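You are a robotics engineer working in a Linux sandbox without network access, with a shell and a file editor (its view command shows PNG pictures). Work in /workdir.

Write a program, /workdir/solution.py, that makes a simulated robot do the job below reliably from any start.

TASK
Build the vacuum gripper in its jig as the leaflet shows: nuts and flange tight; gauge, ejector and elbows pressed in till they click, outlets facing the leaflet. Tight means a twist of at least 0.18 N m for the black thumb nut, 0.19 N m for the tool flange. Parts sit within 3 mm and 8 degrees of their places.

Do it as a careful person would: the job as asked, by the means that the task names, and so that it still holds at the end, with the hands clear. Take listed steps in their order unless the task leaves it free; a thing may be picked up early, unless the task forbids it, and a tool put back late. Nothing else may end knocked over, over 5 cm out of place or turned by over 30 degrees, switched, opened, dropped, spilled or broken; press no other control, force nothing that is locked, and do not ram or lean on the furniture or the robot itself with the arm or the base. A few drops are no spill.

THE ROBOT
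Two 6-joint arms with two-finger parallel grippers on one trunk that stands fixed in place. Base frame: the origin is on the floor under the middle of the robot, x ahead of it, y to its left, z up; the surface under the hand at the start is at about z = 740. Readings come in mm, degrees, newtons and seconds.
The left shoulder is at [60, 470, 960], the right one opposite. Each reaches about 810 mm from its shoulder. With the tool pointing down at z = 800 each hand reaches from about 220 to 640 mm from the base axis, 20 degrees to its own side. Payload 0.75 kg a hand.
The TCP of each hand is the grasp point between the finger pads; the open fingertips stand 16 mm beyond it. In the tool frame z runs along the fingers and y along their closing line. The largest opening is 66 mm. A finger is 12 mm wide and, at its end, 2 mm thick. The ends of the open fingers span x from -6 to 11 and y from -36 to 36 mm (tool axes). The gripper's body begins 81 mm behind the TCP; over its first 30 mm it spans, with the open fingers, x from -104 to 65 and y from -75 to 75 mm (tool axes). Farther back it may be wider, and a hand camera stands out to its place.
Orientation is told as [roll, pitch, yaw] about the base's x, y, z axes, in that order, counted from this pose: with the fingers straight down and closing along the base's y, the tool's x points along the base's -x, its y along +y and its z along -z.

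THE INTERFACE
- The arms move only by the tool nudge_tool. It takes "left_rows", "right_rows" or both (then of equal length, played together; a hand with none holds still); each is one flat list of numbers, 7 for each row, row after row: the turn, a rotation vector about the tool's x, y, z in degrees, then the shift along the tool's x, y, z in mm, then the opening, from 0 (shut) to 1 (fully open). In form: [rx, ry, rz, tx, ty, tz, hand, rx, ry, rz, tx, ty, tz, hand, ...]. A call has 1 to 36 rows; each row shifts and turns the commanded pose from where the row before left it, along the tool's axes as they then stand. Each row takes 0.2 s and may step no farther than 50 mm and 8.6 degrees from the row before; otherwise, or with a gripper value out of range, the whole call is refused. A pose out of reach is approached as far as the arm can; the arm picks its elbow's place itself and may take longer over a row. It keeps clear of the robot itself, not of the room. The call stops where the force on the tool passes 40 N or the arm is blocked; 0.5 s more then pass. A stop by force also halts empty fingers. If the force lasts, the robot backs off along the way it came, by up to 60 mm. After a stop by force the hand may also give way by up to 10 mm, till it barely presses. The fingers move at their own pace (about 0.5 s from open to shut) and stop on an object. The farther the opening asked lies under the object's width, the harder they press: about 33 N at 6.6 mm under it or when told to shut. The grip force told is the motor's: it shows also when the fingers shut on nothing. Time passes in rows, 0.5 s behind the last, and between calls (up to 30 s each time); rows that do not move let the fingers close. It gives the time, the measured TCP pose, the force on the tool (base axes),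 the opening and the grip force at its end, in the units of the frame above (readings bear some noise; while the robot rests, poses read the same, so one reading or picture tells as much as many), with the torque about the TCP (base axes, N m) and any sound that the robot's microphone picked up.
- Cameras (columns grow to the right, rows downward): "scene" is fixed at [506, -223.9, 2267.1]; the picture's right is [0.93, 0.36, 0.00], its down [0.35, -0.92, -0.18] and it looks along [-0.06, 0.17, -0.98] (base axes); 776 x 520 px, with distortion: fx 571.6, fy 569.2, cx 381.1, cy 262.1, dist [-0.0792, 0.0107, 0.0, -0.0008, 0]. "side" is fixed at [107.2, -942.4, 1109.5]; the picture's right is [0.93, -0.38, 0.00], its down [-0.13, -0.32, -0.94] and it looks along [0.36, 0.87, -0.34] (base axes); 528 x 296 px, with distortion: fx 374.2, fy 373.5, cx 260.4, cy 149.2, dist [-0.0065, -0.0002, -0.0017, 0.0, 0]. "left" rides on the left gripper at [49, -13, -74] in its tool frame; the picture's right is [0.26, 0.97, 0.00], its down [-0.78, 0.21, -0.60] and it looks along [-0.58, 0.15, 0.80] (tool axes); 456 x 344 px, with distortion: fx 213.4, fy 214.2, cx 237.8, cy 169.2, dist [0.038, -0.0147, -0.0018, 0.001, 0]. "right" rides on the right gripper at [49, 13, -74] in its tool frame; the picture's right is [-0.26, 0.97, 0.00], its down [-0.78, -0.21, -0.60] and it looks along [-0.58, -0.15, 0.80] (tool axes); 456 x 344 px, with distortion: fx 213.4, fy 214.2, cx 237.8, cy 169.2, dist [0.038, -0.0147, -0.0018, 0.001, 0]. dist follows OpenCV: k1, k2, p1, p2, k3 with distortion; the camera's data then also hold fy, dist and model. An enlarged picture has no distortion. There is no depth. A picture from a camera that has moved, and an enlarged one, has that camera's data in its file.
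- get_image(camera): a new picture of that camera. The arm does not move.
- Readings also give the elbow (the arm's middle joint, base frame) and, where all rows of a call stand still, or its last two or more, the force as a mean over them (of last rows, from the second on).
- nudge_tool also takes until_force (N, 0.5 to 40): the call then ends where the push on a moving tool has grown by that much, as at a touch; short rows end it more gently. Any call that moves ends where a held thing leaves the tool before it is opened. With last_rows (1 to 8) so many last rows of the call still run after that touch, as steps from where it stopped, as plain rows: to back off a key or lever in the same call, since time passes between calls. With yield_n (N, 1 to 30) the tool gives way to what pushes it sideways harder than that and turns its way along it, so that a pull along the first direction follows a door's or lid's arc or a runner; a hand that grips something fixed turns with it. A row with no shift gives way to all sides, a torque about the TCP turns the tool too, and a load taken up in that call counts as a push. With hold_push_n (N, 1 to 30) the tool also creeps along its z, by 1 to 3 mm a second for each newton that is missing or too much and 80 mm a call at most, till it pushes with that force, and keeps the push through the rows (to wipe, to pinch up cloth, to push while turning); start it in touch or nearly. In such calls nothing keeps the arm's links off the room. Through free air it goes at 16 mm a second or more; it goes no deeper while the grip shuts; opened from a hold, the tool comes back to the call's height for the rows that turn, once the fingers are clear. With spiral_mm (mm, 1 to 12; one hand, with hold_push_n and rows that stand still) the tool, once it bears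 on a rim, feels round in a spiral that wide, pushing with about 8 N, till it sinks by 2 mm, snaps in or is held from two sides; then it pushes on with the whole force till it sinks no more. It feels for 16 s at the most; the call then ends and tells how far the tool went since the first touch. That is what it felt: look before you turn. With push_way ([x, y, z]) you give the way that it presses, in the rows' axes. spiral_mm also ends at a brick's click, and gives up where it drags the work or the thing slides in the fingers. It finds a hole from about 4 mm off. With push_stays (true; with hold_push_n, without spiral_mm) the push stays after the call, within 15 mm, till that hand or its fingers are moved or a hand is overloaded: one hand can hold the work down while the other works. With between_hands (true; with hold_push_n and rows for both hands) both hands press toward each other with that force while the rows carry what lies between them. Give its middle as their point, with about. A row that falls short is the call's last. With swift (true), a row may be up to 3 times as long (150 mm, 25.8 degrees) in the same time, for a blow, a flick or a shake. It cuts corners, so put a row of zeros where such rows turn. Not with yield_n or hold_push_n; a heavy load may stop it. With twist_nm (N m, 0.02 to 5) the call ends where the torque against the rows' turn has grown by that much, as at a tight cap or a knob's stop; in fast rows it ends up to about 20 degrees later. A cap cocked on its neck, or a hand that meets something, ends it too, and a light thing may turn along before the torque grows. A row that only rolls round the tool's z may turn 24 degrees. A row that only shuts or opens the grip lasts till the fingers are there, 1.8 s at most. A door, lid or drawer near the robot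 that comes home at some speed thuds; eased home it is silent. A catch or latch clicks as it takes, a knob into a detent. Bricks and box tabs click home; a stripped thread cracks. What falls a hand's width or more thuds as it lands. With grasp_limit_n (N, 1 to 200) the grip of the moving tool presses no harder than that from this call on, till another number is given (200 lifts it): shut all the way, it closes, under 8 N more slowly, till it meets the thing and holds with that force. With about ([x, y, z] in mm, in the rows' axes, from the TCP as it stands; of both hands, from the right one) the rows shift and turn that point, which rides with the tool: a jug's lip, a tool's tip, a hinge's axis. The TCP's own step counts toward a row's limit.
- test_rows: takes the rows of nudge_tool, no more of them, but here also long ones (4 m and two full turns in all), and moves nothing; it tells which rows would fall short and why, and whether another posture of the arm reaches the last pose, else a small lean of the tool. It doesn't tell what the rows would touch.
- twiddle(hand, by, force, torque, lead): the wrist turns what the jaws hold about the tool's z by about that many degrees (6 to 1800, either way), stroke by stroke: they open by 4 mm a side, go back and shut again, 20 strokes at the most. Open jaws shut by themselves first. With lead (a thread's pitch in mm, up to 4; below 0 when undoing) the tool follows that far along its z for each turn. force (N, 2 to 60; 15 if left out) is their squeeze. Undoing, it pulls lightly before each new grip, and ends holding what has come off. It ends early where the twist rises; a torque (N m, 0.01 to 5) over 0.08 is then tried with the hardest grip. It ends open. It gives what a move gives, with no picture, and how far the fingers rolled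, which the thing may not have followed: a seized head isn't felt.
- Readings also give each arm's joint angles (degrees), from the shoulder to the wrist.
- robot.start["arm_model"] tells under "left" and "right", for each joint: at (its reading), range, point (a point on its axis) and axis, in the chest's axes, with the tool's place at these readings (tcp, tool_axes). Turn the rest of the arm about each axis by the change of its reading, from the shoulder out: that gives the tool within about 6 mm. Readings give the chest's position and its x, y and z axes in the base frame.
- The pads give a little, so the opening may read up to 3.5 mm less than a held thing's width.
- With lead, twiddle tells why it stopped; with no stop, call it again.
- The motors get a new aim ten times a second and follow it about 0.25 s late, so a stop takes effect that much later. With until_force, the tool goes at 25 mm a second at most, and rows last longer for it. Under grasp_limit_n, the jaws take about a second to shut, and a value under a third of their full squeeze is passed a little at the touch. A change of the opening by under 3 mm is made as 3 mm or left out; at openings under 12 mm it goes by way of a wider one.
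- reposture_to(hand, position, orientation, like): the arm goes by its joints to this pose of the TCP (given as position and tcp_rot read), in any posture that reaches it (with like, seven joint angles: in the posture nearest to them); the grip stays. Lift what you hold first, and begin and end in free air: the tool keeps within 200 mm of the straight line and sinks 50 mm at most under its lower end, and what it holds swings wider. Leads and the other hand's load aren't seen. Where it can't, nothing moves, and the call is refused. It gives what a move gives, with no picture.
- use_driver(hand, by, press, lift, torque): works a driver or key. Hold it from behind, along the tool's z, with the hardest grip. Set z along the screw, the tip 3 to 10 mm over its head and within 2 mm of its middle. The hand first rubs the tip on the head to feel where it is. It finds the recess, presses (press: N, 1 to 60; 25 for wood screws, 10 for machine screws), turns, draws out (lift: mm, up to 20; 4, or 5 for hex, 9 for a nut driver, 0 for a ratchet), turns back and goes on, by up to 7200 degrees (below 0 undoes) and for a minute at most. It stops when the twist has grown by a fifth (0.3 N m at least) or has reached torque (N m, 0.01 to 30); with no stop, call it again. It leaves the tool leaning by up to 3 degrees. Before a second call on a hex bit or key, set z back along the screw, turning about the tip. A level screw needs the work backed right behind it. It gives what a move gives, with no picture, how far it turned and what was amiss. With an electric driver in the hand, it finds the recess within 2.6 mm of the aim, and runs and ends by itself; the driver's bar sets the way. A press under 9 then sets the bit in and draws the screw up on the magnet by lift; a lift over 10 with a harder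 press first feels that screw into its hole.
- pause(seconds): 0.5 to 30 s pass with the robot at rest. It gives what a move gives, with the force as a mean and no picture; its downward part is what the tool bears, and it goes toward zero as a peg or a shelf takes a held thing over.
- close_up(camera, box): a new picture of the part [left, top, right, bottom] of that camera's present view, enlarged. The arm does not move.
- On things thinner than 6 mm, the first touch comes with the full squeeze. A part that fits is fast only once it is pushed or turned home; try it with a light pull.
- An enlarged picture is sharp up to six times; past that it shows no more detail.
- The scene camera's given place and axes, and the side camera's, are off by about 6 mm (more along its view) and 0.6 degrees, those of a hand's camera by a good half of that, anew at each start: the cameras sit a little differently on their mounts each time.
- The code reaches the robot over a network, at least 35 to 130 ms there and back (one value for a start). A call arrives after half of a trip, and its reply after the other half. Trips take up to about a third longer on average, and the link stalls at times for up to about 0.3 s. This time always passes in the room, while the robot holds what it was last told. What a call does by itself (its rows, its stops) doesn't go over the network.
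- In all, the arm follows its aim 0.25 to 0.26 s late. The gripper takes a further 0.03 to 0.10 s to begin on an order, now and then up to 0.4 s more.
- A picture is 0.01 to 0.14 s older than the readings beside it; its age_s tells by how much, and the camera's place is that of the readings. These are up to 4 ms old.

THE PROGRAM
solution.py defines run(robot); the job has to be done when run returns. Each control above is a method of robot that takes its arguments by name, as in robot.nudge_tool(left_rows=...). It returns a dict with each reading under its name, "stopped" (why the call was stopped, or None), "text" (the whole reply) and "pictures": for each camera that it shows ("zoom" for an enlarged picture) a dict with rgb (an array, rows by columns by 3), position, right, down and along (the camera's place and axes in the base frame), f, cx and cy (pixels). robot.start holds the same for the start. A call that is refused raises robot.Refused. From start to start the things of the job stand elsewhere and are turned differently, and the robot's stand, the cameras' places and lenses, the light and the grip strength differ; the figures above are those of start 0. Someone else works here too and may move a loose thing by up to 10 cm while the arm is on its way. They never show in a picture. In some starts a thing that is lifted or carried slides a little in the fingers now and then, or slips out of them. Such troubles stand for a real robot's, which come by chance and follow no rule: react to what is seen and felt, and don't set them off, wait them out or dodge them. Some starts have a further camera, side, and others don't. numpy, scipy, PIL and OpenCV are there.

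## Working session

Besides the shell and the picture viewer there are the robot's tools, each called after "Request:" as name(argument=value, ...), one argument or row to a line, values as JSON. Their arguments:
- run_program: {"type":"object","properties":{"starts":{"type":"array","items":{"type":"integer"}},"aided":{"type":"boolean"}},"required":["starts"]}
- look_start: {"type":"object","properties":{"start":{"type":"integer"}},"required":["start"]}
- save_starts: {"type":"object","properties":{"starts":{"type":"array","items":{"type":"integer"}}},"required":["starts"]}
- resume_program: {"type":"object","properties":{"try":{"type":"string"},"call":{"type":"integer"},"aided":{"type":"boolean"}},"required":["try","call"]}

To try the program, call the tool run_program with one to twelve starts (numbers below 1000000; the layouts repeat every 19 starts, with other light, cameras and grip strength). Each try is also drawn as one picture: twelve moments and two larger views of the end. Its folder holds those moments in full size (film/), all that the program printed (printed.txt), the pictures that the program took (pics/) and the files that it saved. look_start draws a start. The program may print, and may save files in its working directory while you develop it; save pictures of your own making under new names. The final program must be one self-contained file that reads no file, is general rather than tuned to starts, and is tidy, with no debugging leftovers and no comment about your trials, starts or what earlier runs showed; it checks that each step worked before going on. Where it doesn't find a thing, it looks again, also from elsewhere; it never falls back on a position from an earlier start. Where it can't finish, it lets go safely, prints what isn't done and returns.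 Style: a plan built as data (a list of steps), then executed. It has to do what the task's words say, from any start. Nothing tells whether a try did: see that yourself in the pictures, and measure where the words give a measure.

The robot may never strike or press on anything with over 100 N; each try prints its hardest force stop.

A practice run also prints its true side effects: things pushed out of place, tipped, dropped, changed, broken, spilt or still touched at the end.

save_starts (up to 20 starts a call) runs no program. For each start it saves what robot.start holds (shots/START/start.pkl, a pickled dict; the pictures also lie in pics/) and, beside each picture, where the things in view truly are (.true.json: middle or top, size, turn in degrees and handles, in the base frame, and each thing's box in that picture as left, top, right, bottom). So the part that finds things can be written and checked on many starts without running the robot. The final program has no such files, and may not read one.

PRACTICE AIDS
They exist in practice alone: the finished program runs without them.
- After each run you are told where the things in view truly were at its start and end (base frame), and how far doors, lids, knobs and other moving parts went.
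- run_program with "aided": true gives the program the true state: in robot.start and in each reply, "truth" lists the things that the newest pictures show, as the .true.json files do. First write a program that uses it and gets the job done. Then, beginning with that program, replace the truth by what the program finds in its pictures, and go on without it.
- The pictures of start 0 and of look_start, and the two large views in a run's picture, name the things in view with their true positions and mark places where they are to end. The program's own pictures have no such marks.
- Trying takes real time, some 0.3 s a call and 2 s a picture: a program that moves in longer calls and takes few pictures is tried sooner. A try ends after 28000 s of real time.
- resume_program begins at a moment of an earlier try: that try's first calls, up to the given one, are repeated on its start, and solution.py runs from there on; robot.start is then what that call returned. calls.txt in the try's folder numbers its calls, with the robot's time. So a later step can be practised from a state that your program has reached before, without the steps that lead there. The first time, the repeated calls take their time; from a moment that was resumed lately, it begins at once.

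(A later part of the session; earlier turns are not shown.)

View /workdir/runs/023_start0/sheet0.png

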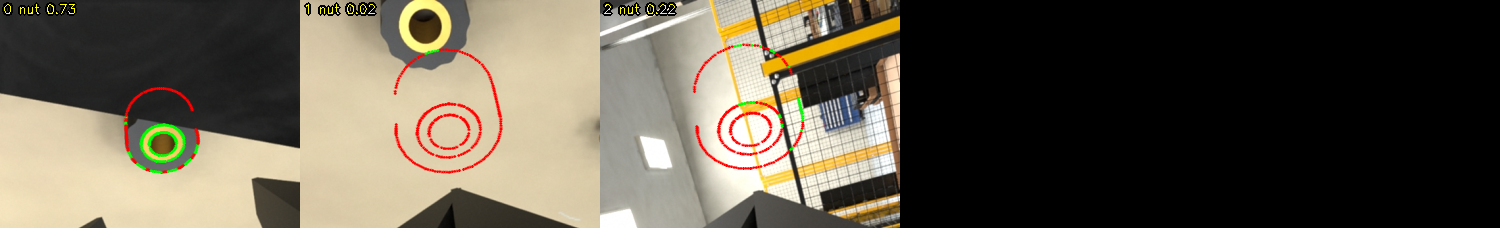

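```bash
cd /workdir; ls; wc -l src/*.py dev/*.py
```

```text
dev
mont.py
pics
runs
shots
solution.py
src
start0
   88 src/a_frames.py
  166 src/b_shapes.py
  218 src/c_vision.py
   85 src/d_survey.py
  324 src/e_arm.py
  141 src/f_planner.py
  168 src/g_cell.py
   30 dev/cal1.py
   26 dev/cal2.py
   26 dev/cal3.py
   34 dev/dims.py
   22 dev/dv.py
   80 dev/edge0.py
   25 dev/kin0.py
   55 dev/lib0.py
   30 dev/meas.py
   22 dev/mos.py
   24 dev/off.py
   19 dev/plt.py
   71 dev/rig.py
 1654 total
```

```bash
cd /workdir; cat src/a_frames.py src/b_shapes.py
```

```text
"""Builds the vacuum gripper of the leaflet in its jig.

The scene camera maps the bench. Each arm is then calibrated against the jig with its hand
camera, and every part is measured again before it is gripped, in the fingers and in its place.
Lengths are in mm and angles in degrees. The world frame is the base frame raised to the bench top.
"""
import itertools
from dataclasses import dataclass, field
from functools import lru_cache

import cv2
import numpy as np
from scipy.optimize import least_squares
from scipy.spatial import ConvexHull
from scipy.spatial.transform import Rotation

BENCH = np.array([0.0, 0.0, 740.0])
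UP = np.array([0.0, 0.0, 1.0])


class Trouble(Exception):
    """A step did not go as planned and may be tried again."""


# ---------------------------------------------------------------------------- poses

def pose(rotation=np.eye(3), position=(0, 0, 0)):
    T = np.eye(4)
    T[:3, :3], T[:3, 3] = rotation, position
    return T


def shift(x=0.0, y=0.0, z=0.0):
    return pose(position=(x, y, z))


def turn(axis, degrees):
    """The turn about one axis; an array of angles gives a stack of poses."""
    angle = np.radians(degrees)
    i, j = {'x': (1, 2), 'y': (2, 0), 'z': (0, 1)}[axis]
    T = np.tile(np.eye(4), np.shape(angle) + (1, 1))
    T[..., i, i] = T[..., j, j] = np.cos(angle)
    T[..., j, i], T[..., i, j] = np.sin(angle), -np.sin(angle)
    return T


inverse = np.linalg.inv


def carry(T, points):
    return np.asarray(points, float) @ T[:3, :3].T + T[:3, 3]


def from_twist(twist):
    """The pose for a shift and a rotation vector."""
    return pose(cv2.Rodrigues(np.radians(twist[3:]))[0], twist[:3])


def to_twist(T):
    return np.r_[T[:3, 3], Rotation.from_matrix(T[:3, :3]).as_rotvec(degrees=True)]


def between(A, B, share):
    return A @ from_twist(share * to_twist(inverse(A) @ B))


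def heading(vector):
    return np.degrees(np.arctan2(vector[1], vector[0]))


def wrap(degrees, period=360.0):
    return (degrees + period / 2) % period - period / 2


def tilt(T):
    return np.degrees(np.arccos(np.clip(T[2, 2], -1, 1)))


def norm(vectors):
    return np.linalg.norm(vectors, axis=-1)


def unit(vectors):
    return vectors / (norm(vectors)[..., None] + 1e-9)


DOWN = turn('y', 180)

# ---------------------------------------------------------------------------- shapes

BEIGE = (180, 168, 146)
BLACK, DARK, GREY, LIGHT, WHITE = (35, 35, 35), (80, 80, 83), (150, 152, 156), (220, 220, 218), (240, 242, 248)
METAL = (225, 225, 222)
GREEN, BLUE, ORANGE, BRASS = (150, 200, 70), (55, 95, 190), (245, 135, 70), (205, 160, 75)


class Solid:
    """A convex body. Its steep faces look darker; those of bare metal mirror the bench."""

    def __init__(self, corners, colour):
        self.corners, self.colour = np.array(corners, float), colour
        self.top, self.side = np.array(colour, float), 0.72 * np.array(BEIGE if colour == METAL else colour)
        hull = ConvexHull(self.corners)
        planes = np.unique(hull.equations.round(5) + 0.0, axis=0)
        self.normals, self.offsets = planes[:, :3], -planes[:, 3]
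        self.edge_ends, self.edge_normals = [], []
        for face, neighbours in enumerate(hull.neighbors):
            for k, other in enumerate(neighbours):
                normals = hull.equations[[face, other], :3]
                if other > face and normals[0] @ normals[1] < 0.9999:
                    self.edge_ends.append(self.corners[np.delete(hull.simplices[face], k)])
                    self.edge_normals.append(normals)

    def moved(self, T):
        return Solid(carry(T, self.corners), self.colour)


def box(xs, ys, zs, colour):
    return Solid(list(itertools.product(xs, ys, zs)), colour)


def drum(diameter, zs, colour, at=(0, 0), top=None, sides=24):
    """An upright cylinder, or a cone if it has another diameter at the top."""
    angles = np.arange(sides) * 2 * np.pi / sides
    ring = np.c_[np.cos(angles), np.sin(angles)] / (1 + np.cos(np.pi / sides))
    ends = zip((diameter, top or diameter), zs)
    return Solid(np.vstack([np.c_[ring * size + at, np.full(sides, z)] for size, z in ends]), colour)


def spot(diameter, z, colour, at=(0, 0)):
    """A hole or a round mark on a level face."""
    return drum(diameter, (z - 0.05, z + 0.05), colour, at)


class Shape:
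    """A rigid group of solids."""

    def __init__(self, *solids):
        self.solids = solids
        self.bodies = [s for s in solids if np.ptp(s.corners, axis=0).min() > 0.2]
        self.centres = np.array([s.corners.mean(0) for s in solids])
        self.radii = np.array([norm(s.corners - c).max() for s, c in zip(solids, self.centres)])
        self.corners = np.vstack([s.corners for s in solids])
        self.middle = (self.corners.min(0) + self.corners.max(0)) / 2
        self.radius = norm(self.corners - self.middle).max()
        self.edge_ends = np.vstack([s.edge_ends for s in solids])
        self.edge_normals = np.vstack([s.edge_normals for s in solids])
        self.edge_sharp = self.edge_normals.prod(1).sum(1) < 0.8
        dots = np.vstack([np.linspace(a, b, int(norm(b - a) / 8) + 2) for a, b in self.edge_ends])
        self.skin = dots[np.unique(np.round(dots / 8), axis=0, return_index=True)[1]]


@dataclass(eq=False)
class Thing:
    kind: str
    shape: Shape
    T: np.ndarray

    @property
    def middle(self):
        return carry(self.T, self.shape.middle)

    def at(self, T):
        return Thing(self.kind, self.shape, T)


NESTS = (135, 45, -45, -135)


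def jig_shape():
    solids = [box((-40, 40), (-200, 200), (0, 8), DARK)]
    solids += [spot(9, 8.6, LIGHT, at) for at in itertools.product((-27, 27), (-186, 186))]
    for y in NESTS:
        solids += [drum(50.2, (8, 13.4), GREY, (0, y)), spot(43, 13.4, DARK, (0, y))]
        profile = ((22.5, 8), (31.5, 8), (31.5, 35), (25.5, 35), (22.5, 32))
        solids += [Solid([(x, y + side * u, z) for x in (-15.6, 15.6) for u, z in profile], GREY) for side in (-1, 1)]
    return Shape(*solids)


def bar_shape():
    solids = [box((-20, 20), (-195, 195), (0, 20), METAL), spot(28, 20, (75, 110, 190), (0, 90)), spot(28, 20, ORANGE, (0, -90))]
    solids += [spot(11 if y in NESTS else 10.3, 20.05, BLACK, (0, y)) for y in (*NESTS, 177, 90, 0, -90, -177)]
    return Shape(*solids)


def stem(colour):
    return drum(7, (0, 2), colour, top=9.8), drum(9.8, (2, 12), colour)


def outlet(diameter, xs, z, colour):
    return drum(diameter, xs, colour).moved(shift(z=z) @ turn('y', 90))


SHAPES = {
    'jig': jig_shape(),
    'bar': bar_shape(),
    'holder': Shape(box((-80, 80), (-100, 100), (0, 16), DARK)),
    'leaflet': Shape(Solid([(x, y, z) for y in (-211, 211) for x, z in ((0, 0), (150, 262), (185, 0))], LIGHT)),
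    'plunger': Shape(drum(42, (0, 8), BLACK, top=26), drum(22, (8, 20), BLACK), box((-21.8, 21.8), (-21.8, 21.8), (20.4, 27.5), GREEN),
                     drum(9.8, (27.5, 92), GREY), drum(9.8, (92, 97), GREY, top=4.4)),
    'spring': Shape(drum(20.6, (1, 29.5), BLUE), spot(11.5, 29.5, (20, 35, 90))),
    'nut': Shape(drum(16.4, (0, 2), BRASS), drum(27.2, (2, 14), BLACK), spot(16.4, 14, BRASS), spot(10.4, 14.05, (70, 50, 15))),
    'flange': Shape(*stem(GREY), drum(26, (12, 40), METAL), drum(49.4, (40, 52), METAL)),
    'gauge': Shape(*stem(BRASS), drum(17, (12, 26), BRASS), drum(39.5, (26.5, 45.7), BLUE), spot(34, 45.7, WHITE)),
    'ejector': Shape(*stem(BRASS), box((-17.8, 17.8), (-9.8, 9.8), (12.2, 39.8), ORANGE), outlet(14, (17.8, 39.8), 28, WHITE)),
    'elbow': Shape(*stem(BRASS), drum(17.8, (12, 35), GREY), drum(17.8, (35, 38), GREY, top=12),
                   outlet(14.8, (0, 22), 29, GREY), outlet(12.4, (22, 25.8), 29, BLUE)),
}


# Sections of a finger in the hand's frame, from the tip back: z, least x, most x, inner y, outer y.
FINGER = np.array([(15.95, -1.94, 8.1, 0.0, 1.45), (-10.0, -10.9, 13.2, 2.45, 13.2), (-22.0, -15.5, 18.0, 3.4, 19.0),
                   (-36.0, -26.0, 27.0, 4.5, 25.0), (-70.0, -22.0, 20.0, 7.0, 26.5)])
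TIP = np.array([2.8, 0.0, 16.0])


@lru_cache(maxsize=64)
def finger_shape(width, first, last):
    pairs = zip(FINGER[first:last], FINGER[first + 1:])
    return Shape(*(Solid([(x, side * (width / 2 + y), s[0]) for s in pair for x in s[1:3] for y in s[3:]], BLACK)
                   for pair in pairs for side in (-1, 1)))


def fingers(hand, width, first=0, last=4):
    return Thing('fingers', finger_shape(round(width, 1), first, last), hand)


@lru_cache(maxsize=None)
def gripper_balls(width):
    """Balls (x, y, z, radius) in the hand's frame that fill the gripper and the wrist."""
    balls, sections = [], FINGER[::-1]
    for z in (15, 11, 6, 0, -7, -15, -24, -35, -48, -60):
        low, high, inner, outer = (np.interp(z, sections[:, 0], sections[:, k]) for k in range(1, 5))
        radius = (outer - inner) / 2
        for x in np.linspace(low + radius, high - radius, 4):
            balls += [(x, side * (width / 2 + inner + radius), z, radius) for side in (-1, 1)]
    balls += [(x, y, -85, 16) for x in (-22, 10) for y in range(-63, 64, 18)]
    balls += [(50, y, -76, 16) for y in (-13, 13)]
    balls += [(x, 0, z, 25) for x, z in ((-55, -122), (-80, -114), (-98, -105))]
    balls += [(-8, 0, z, 44) for z in (-125, -165, -205)]
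    return np.array(balls, float)


def clearance(centres, radii, things, limit=60.0):
    """How far balls stay from the things at least, up to the limit."""
    least = limit
    for thing in things:
        near = norm(centres - thing.middle) - radii < thing.shape.radius + least
        if near.any():
            local = carry(inverse(thing.T), centres[near])
            for solid in thing.shape.bodies:
                least = min(least, ((local @ solid.normals.T - solid.offsets).max(1) - radii[near]).min())
    return least
```

```bash
cd /workdir; cat src/c_vision.py src/d_survey.py
```

```text
# ---------------------------------------------------------------------------- pictures

def tone(rgb):
    """Brightness and two colour differences."""
    mix = np.array([[1 / 3, 1.2, -0.6], [1 / 3, -1.2, -0.6], [1 / 3, 0.0, 1.2]], np.float32)
    return np.asarray(rgb, np.float32) @ mix


class View:
    """A picture and the camera that took it."""

    def __init__(self, rgb, T, focal, centre, distortion=(0, 0, 0, 0, 0)):
        self.rgb, self.T = rgb, T
        self.focal, self.centre = np.array(focal, float), np.array(centre, float)
        self.distortion = np.array(distortion, float)
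        self.size = np.array(rgb.shape[1::-1])
        self.tones = None

    @classmethod
    def of(cls, picture):
        axes = np.array([picture['right'], picture['down'], picture['along']], float).T
        T = pose(Rotation.from_matrix(axes).as_matrix(), picture['position'] - BENCH)
        return cls(picture['rgb'], T, (picture['f'], picture.get('fy', picture['f'])),
                   (picture['cx'], picture['cy']), picture.get('dist', np.zeros(5)))

    @property
    def eye(self):
        return self.T[:3, 3]

    def project(self, points):
        local = (np.asarray(points, float) - self.eye) @ self.T[:3, :3]
        x, y = (local[..., i] / np.maximum(local[..., 2], 1.0) for i in (0, 1))
        k1, k2, p1, p2, k3 = self.distortion
        r = np.minimum(x * x + y * y, 2.5)
        gain = 1 + r * (k1 + r * (k2 + r * k3))
        bent = np.stack([x * gain + 2 * p1 * x * y + p2 * (r + 2 * x * x),
                         y * gain + 2 * p2 * x * y + p1 * (r + 2 * y * y)], -1)
        return bent * self.focal + self.centre

    def rays(self, pixels):
        flat = (np.asarray(pixels, float).reshape(-1, 2) - self.centre) / self.focal
        if self.distortion.any() and len(flat):
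            flat = cv2.undistortPoints(flat[:, None], np.eye(3), self.distortion)[:, 0]
        return unit(np.c_[flat, np.ones(len(flat))] @ self.T[:3, :3].T)

    def on_plane(self, pixels, height=0.0):
        rays = self.rays(pixels)
        return self.eye + rays * (height - self.eye[2]) / np.minimum(rays[:, 2:], -1e-3)

    def scale(self, point):
        """Pixels for each mm at that point."""
        return self.focal[0] / max((point - self.eye) @ self.T[:3, 2], 20.0)

    def holds(self, pixels, margin=3):
        return ((pixels > margin) & (pixels < self.size - 1 - margin)).all(-1)

    def balance(self, bench_colour):
        """Scales the colours so that the bench top gets its reference colour."""
        self.gain = np.float32(np.array(BEIGE) / np.maximum(bench_colour, 20))
        self.tones = cv2.GaussianBlur(tone(self.rgb * self.gain), (0, 0), 0.7)

    def expect(self, colours):
        """The tones that these colours take in this picture."""
        return tone(np.minimum(colours, 255 * self.gain))

    def sample(self, pixels, image=None):
        grid = np.asarray(pixels, np.float32).reshape(len(pixels), -1, 2)
        image = self.tones if image is None else image
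        values = cv2.remap(image, grid[..., 0], grid[..., 1], cv2.INTER_LINEAR, borderMode=cv2.BORDER_REPLICATE)
        return values.reshape(pixels.shape[:-1] + (3,))


def cast(eye, rays, things):
    """For each ray: how far it goes, the colour it meets and the index of that thing (-1: the bench)."""
    depth = np.where(rays[:, 2] < -1e-3, -eye[2] / np.minimum(rays[:, 2], -1e-3), 1e6)
    colour = np.tile(np.array(BEIGE, float), (len(rays), 1))
    owner = np.full(len(rays), -1)
    for index, thing in enumerate(things):
        origin, ways = carry(inverse(thing.T), eye), rays @ thing.T[:3, :3]
        offsets = thing.shape.centres - origin
        near = (ways @ offsets.T > 0) & ((offsets ** 2).sum(1) - (ways @ offsets.T) ** 2 < thing.shape.radii ** 2)
        for k in np.flatnonzero(near.any(0)):
            solid, chosen = thing.shape.solids[k], np.flatnonzero(near[:, k])
            slope = ways[chosen] @ solid.normals.T
            reach = (solid.offsets - solid.normals @ origin) / np.where(abs(slope) < 1e-9, 1e-9, slope)
            entries = np.where(slope < 0, reach, -np.inf)
            entry = entries.max(1)
            hit = (entry > 0) & (entry < np.where(slope >= 0, reach, np.inf).min(1)) & (entry < depth[chosen])
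            upward = solid.normals[entries[hit].argmax(1)] @ thing.T[2, :3]
            chosen = chosen[hit]
            depth[chosen], owner[chosen] = entry[hit], index
            colour[chosen] = solid.side + (solid.top - solid.side) * np.maximum(upward, -0.3)[:, None]
    return depth, colour, owner


@dataclass
class Outline:
    """Points on the visible edges of a thing (in its frame), with their normals and contrasts in a picture."""
    points: np.ndarray
    pixels: np.ndarray
    normals: np.ndarray
    contrasts: np.ndarray


def outline(view, thing, others, most=400):
    shape = thing.shape
    eye = carry(inverse(thing.T), view.eye)
    facing = ((eye - shape.edge_ends[:, :1]) * shape.edge_normals).sum(-1) > 0
    ends = shape.edge_ends[(facing[:, 0] != facing[:, 1]) | (facing.all(1) & shape.edge_sharp)]
    tips = view.project(carry(thing.T, ends))
    lengths = norm(ends[:, 1] - ends[:, 0]) * (view.holds(tips, -view.size[0]).any(1))
    total = np.r_[0, np.cumsum(lengths)]
    count = int(np.clip(total[-1] * view.scale(thing.T[:3, 3]) / 2.5, 20, most))
    along = (np.arange(count) + 0.5) / count * total[-1]
    which = np.clip(np.searchsorted(total, along) - 1, 0, len(ends) - 1)
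    ways = unit(ends[which, 1] - ends[which, 0])
    points = ends[which, 0] + ways * (along - total[which])[:, None]
    placed = carry(thing.T, points)
    pixels = view.project(placed)
    normals = unit(view.project(carry(thing.T, points + 0.05 * ways)) - pixels)[:, ::-1] * [1, -1]
    keep = view.holds(pixels)
    points, placed, pixels, normals = points[keep], placed[keep], pixels[keep], normals[keep]
    sides = np.r_[pixels + 1.2 * normals, pixels - 1.2 * normals, pixels]
    depth, colour, _ = cast(view.eye, view.rays(sides), [thing, *others])
    ahead, behind, _ = np.split(view.expect(colour), 3)
    beyond = (depth - np.tile(norm(placed - view.eye), 3)).reshape(3, -1)
    leeway = 3 + 4 / view.scale(thing.middle)
    keep = (beyond[2] > -0.8) & (beyond[:2].min(0) > -leeway) & (norm(ahead - behind) > 22)
    return Outline(points[keep], pixels[keep], normals[keep], (ahead - behind)[keep])


def match_edges(view, line, reach):
    """Searches along each normal for the expected contrast; gives the offsets and which were found."""
    spacing = max(0.5, reach / 10)
    steps = np.arange(-np.ceil(reach / spacing) - 2, np.ceil(reach / spacing) + 3) * spacing
    strip = view.sample(line.pixels[:, None] + steps[:, None] * line.normals[:, None])
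    rise = (strip[:, 2:] - strip[:, :-2]) / (2 * spacing)
    slope = (rise * unit(line.contrasts)[:, None]).sum(-1)
    before, here, after = slope[:, :-2], slope[:, 1:-1], slope[:, 2:]
    steps, enough = steps[2:-2], 1.5 + 0.03 * norm(line.contrasts)[:, None]
    peaks = (here >= before) & (here > after) & (here > enough) & (here > 0.4 * norm(rise[:, 1:-1]))
    merit = peaks * np.minimum(here, 5 * enough) * np.exp(-(steps / reach) ** 2)
    pick = np.arange(len(merit)), merit.argmax(1)
    bend = np.minimum(before[pick] - 2 * here[pick] + after[pick], -1e-6)
    offsets = steps[pick[1]] + spacing * np.clip(0.5 * (before[pick] - after[pick]) / bend, -1, 1)
    return offsets, merit[pick] > 0


def slide_outline(view, line, reach):
    """The shift in the picture, up to reach pixels, that lays an outline best on the picture's edges."""
    spacing = max(1.0, reach / 16)
    blurred = cv2.GaussianBlur(view.tones, (0, 0), 0.7 * spacing)
    steps = np.arange(-reach, reach + 0.1, spacing)
    shifts = np.stack(np.meshgrid(steps, steps), -1).reshape(-1, 2)
    few = slice(None, None, len(line.pixels) // 150 + 1)
    spots, across = line.pixels[few, None] + shifts, spacing * line.normals[few, None]
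    rise = view.sample(spots + across, blurred) - view.sample(spots - across, blurred)
    agree = (rise * unit(line.contrasts[few])[:, None]).sum(-1) / (norm(rise) + 12)
    merit = (agree * view.holds(spots)).mean(0) * (1 - 0.08 * (norm(shifts) / reach) ** 2)
    return shifts[merit.argmax()], merit.max()


@dataclass
class Fit:
    """A measured pose, the share of the outline that was found and the information about its twist."""
    T: np.ndarray
    share: float = 0.0
    count: int = 0
    information: np.ndarray = None


def track(views, thing, others, spread, frame=None, search=0.0, reach=2.5):
    """Fits the pose of a thing to its edges in the pictures.

    spread tells how far it may be off, as a twist in frame (at its middle, with the world's axes,
    unless given). search is how far to look for it first, reach how far to look for each edge.
    """
    frame = shift(*thing.middle) if frame is None else frame
    spread, local = np.array(spread, float), inverse(frame) @ thing.T
    placed = lambda twist: frame @ from_twist(twist) @ local
    twist, fit = np.zeros(6), Fit(thing.T)
    for stage in ([search] if search else []) + [reach, 0.6 * reach, 0.4 * reach, 0.0, 0.0]:
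        rough = bool(search) and stage == search
        search, moved, data, count = 0.0, thing.at(placed(twist)), [], 0
        for view in views:
            line = outline(view, moved, others)
            if len(line.points) < 8:
                continue
            window = max(max(stage, 0.7) * view.scale(moved.middle), 2.0)
            if rough:
                offsets = line.normals @ slide_outline(view, line, window)[0]
                found, window = np.ones(len(offsets), bool), 4.0
            else:
                offsets, found = match_edges(view, line, window)
            count += len(found)
            data.append((view, line.points[found], line.normals[found],
                         (line.pixels * line.normals).sum(1)[found] + offsets[found], np.full(found.sum(), window)))
        if sum(len(item[1]) for item in data) < 8:
            return Fit(thing.T)
        windows = np.concatenate([item[4] for item in data])

        def misfit(twist):
            T = placed(twist)
            return np.concatenate([(view.project(carry(T, points)) * normals).sum(1) - aims
                                   for view, points, normals, aims, _ in data])

        errors = misfit(twist)
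        slopes = np.stack([misfit(twist + 0.01 * e) - errors for e in np.eye(6)], 1) / 0.01
        step = np.zeros(6)
        for width in (1.0, 0.5, 0.3, 0.25):
            weights = 1 / (1 + ((errors + slopes @ step) / (width * windows)) ** 2) / (0.25 * windows) ** 2
            weights *= min(1.0, 40 / len(weights))
            information = slopes.T @ (slopes * weights[:, None])
            step = -np.linalg.solve(information + np.diag(spread ** -2), slopes.T @ (weights * errors) + twist / spread ** 2)
        twist = twist + step
        fit = Fit(placed(twist), (abs(errors + slopes @ step) < 0.6 * windows).sum() / count, count, information)
    return fit

# ---------------------------------------------------------------------------- the map from the scene camera

AREA = (150.0, 950.0), (-740.0, 740.0)
GRAIN = 0.7


def overhead(eye, rgb=None):
    """A view straight down from that place that covers the working area."""
    (near, far), (right, left) = AREA
    if rgb is None:
        rgb = np.zeros((int((far - near) / GRAIN), int((left - right) / GRAIN), 3), np.uint8)
    axes = np.array([[0, -1, 0], [-1, 0, 0], [0, 0, -1]])
    return View(rgb, pose(axes, eye), [eye[2] / GRAIN] * 2, ((left - eye[1]) / GRAIN, (far - eye[0]) / GRAIN))


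def stitch(tiles):
    """Joins enlarged pictures of one camera into an overhead view."""
    view = overhead(tiles[0].eye)
    total, weights = np.zeros(view.rgb.shape, np.float32), np.zeros(view.rgb.shape[:2], np.float32)
    for tile in tiles:
        corners = np.array([[0, 0], [1, 0], [1, 1], [0, 1]]) * (tile.size - 1)
        warp = cv2.getPerspectiveTransform(np.float32(corners), np.float32(view.project(tile.on_plane(corners))))
        ramps = [np.minimum(np.arange(n), np.arange(n)[::-1]) for n in tile.size]
        weight = cv2.warpPerspective(np.float32(np.minimum(ramps[0], ramps[1][:, None])), warp, view.size)
        total += cv2.warpPerspective(tile.rgb, warp, view.size) * weight[..., None]
        weights += weight
    view.rgb = np.uint8(total / np.maximum(weights, 1e-3)[..., None] + 0.5)
    middle = view.project([(x, y, 0) for x in range(280, 680, 10) for y in range(-560, 560, 10)])
    view.balance(np.median(view.sample(middle, view.rgb), 0))
    return view


def scan(robot):
    """Takes enlarged scene pictures over the whole working area and joins them."""
    scene = View.of(robot.start['pictures']['scene'])
    grid = [(x, y, 0) for x in np.linspace(*AREA[0], 30) for y in np.linspace(*AREA[1], 50)]
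    pixels = scene.project(grid)
    pixels = pixels[scene.holds(pixels, 0)]
    size = scene.size / np.clip(1 / (GRAIN * scene.scale(np.array([450.0, 0, 0]))), 2, 6)
    low, high = np.maximum(pixels.min(0) - 4, 0), np.minimum(pixels.max(0) + 4, scene.size)
    starts = [np.linspace(a, b - s, int(np.ceil((b - a - s) / (0.92 * s))) + 1) for a, b, s in zip(low, high, size)]
    tiles = []
    for corner in itertools.product(*starts):
        if (abs(pixels - corner - size / 2) < size / 2).all(1).any():
            window = [float(value) for value in (*corner, *(corner + size))]
            tiles.append(View.of(robot.close_up(camera='scene', box=window)['pictures']['zoom']))
    return stitch(tiles)


def render(view, things, pixels):
    _, colour, owner = cast(view.eye, view.rays(pixels), things)
    return view.expect(colour).reshape(pixels.shape[:2] + (3,)), owner.reshape(pixels.shape[:2])


def find_large(view, kind, yaws, known, centre=(480, 0)):
    """Finds a large flat thing anywhere in an overhead view by its whole look."""
    step, shape = 5, SHAPES[kind]
    image = cv2.resize(view.tones, None, fx=1 / step, fy=1 / step, interpolation=cv2.INTER_AREA)
    for thing in known:
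        covered = cv2.convexHull(np.int32(view.project(carry(thing.T, thing.shape.corners)) / step))
        cv2.fillConvexPoly(image, covered, tone(BEIGE).tolist())
    image = np.clip(image - tone(BEIGE), -70, 70)
    margin, found = 40, []
    image = cv2.copyMakeBorder(image, *[margin] * 4, cv2.BORDER_CONSTANT)
    for yaw in yaws:
        thing = Thing(kind, shape, shift(*centre) @ turn('z', yaw))
        corners = view.project(carry(thing.T, shape.corners))
        low, high = corners.min(0) - 4 * step, corners.max(0) + 4 * step
        grid = np.stack(np.meshgrid(*(np.arange(a, b, step / 2) for a, b in zip(low, high))), -1)
        look = cv2.resize(render(view, [thing], grid)[0], None, fx=0.5, fy=0.5, interpolation=cv2.INTER_AREA)
        look = np.clip(look - tone(BEIGE), -70, 70)
        mask = cv2.dilate(np.float32(norm(look) > 5), np.ones((7, 7)))
        product = cv2.matchTemplate(image, look, cv2.TM_CCORR)
        power = cv2.matchTemplate((image ** 2).sum(-1), mask, cv2.TM_CCORR) + 100 * mask.sum()
        _, likeness, _, corner = cv2.minMaxLoc(product / np.sqrt(power * (look ** 2).sum()))
        moved = (np.array(corner) - margin + 0.25) * step - low
        way = np.diff(view.on_plane([low, low + moved], shape.middle[2]), axis=0)[0]
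        found.append((likeness, thing.at(shift(*way) @ thing.T)))
    fits = []
    for _, thing in sorted(found, key=lambda item: -item[0])[:3]:
        fits.append(track([view], thing, known, (10, 10, 0.01, 0.01, 0.01, 5), reach=12))
        fits[-1] = track([view], thing.at(fits[-1].T), known, (3, 3, 0.01, 0.01, 0.01, 2))
    best = max(fits, key=lambda fit: fit.share * fit.count)
    return Thing(kind, shape, best.T), best
```

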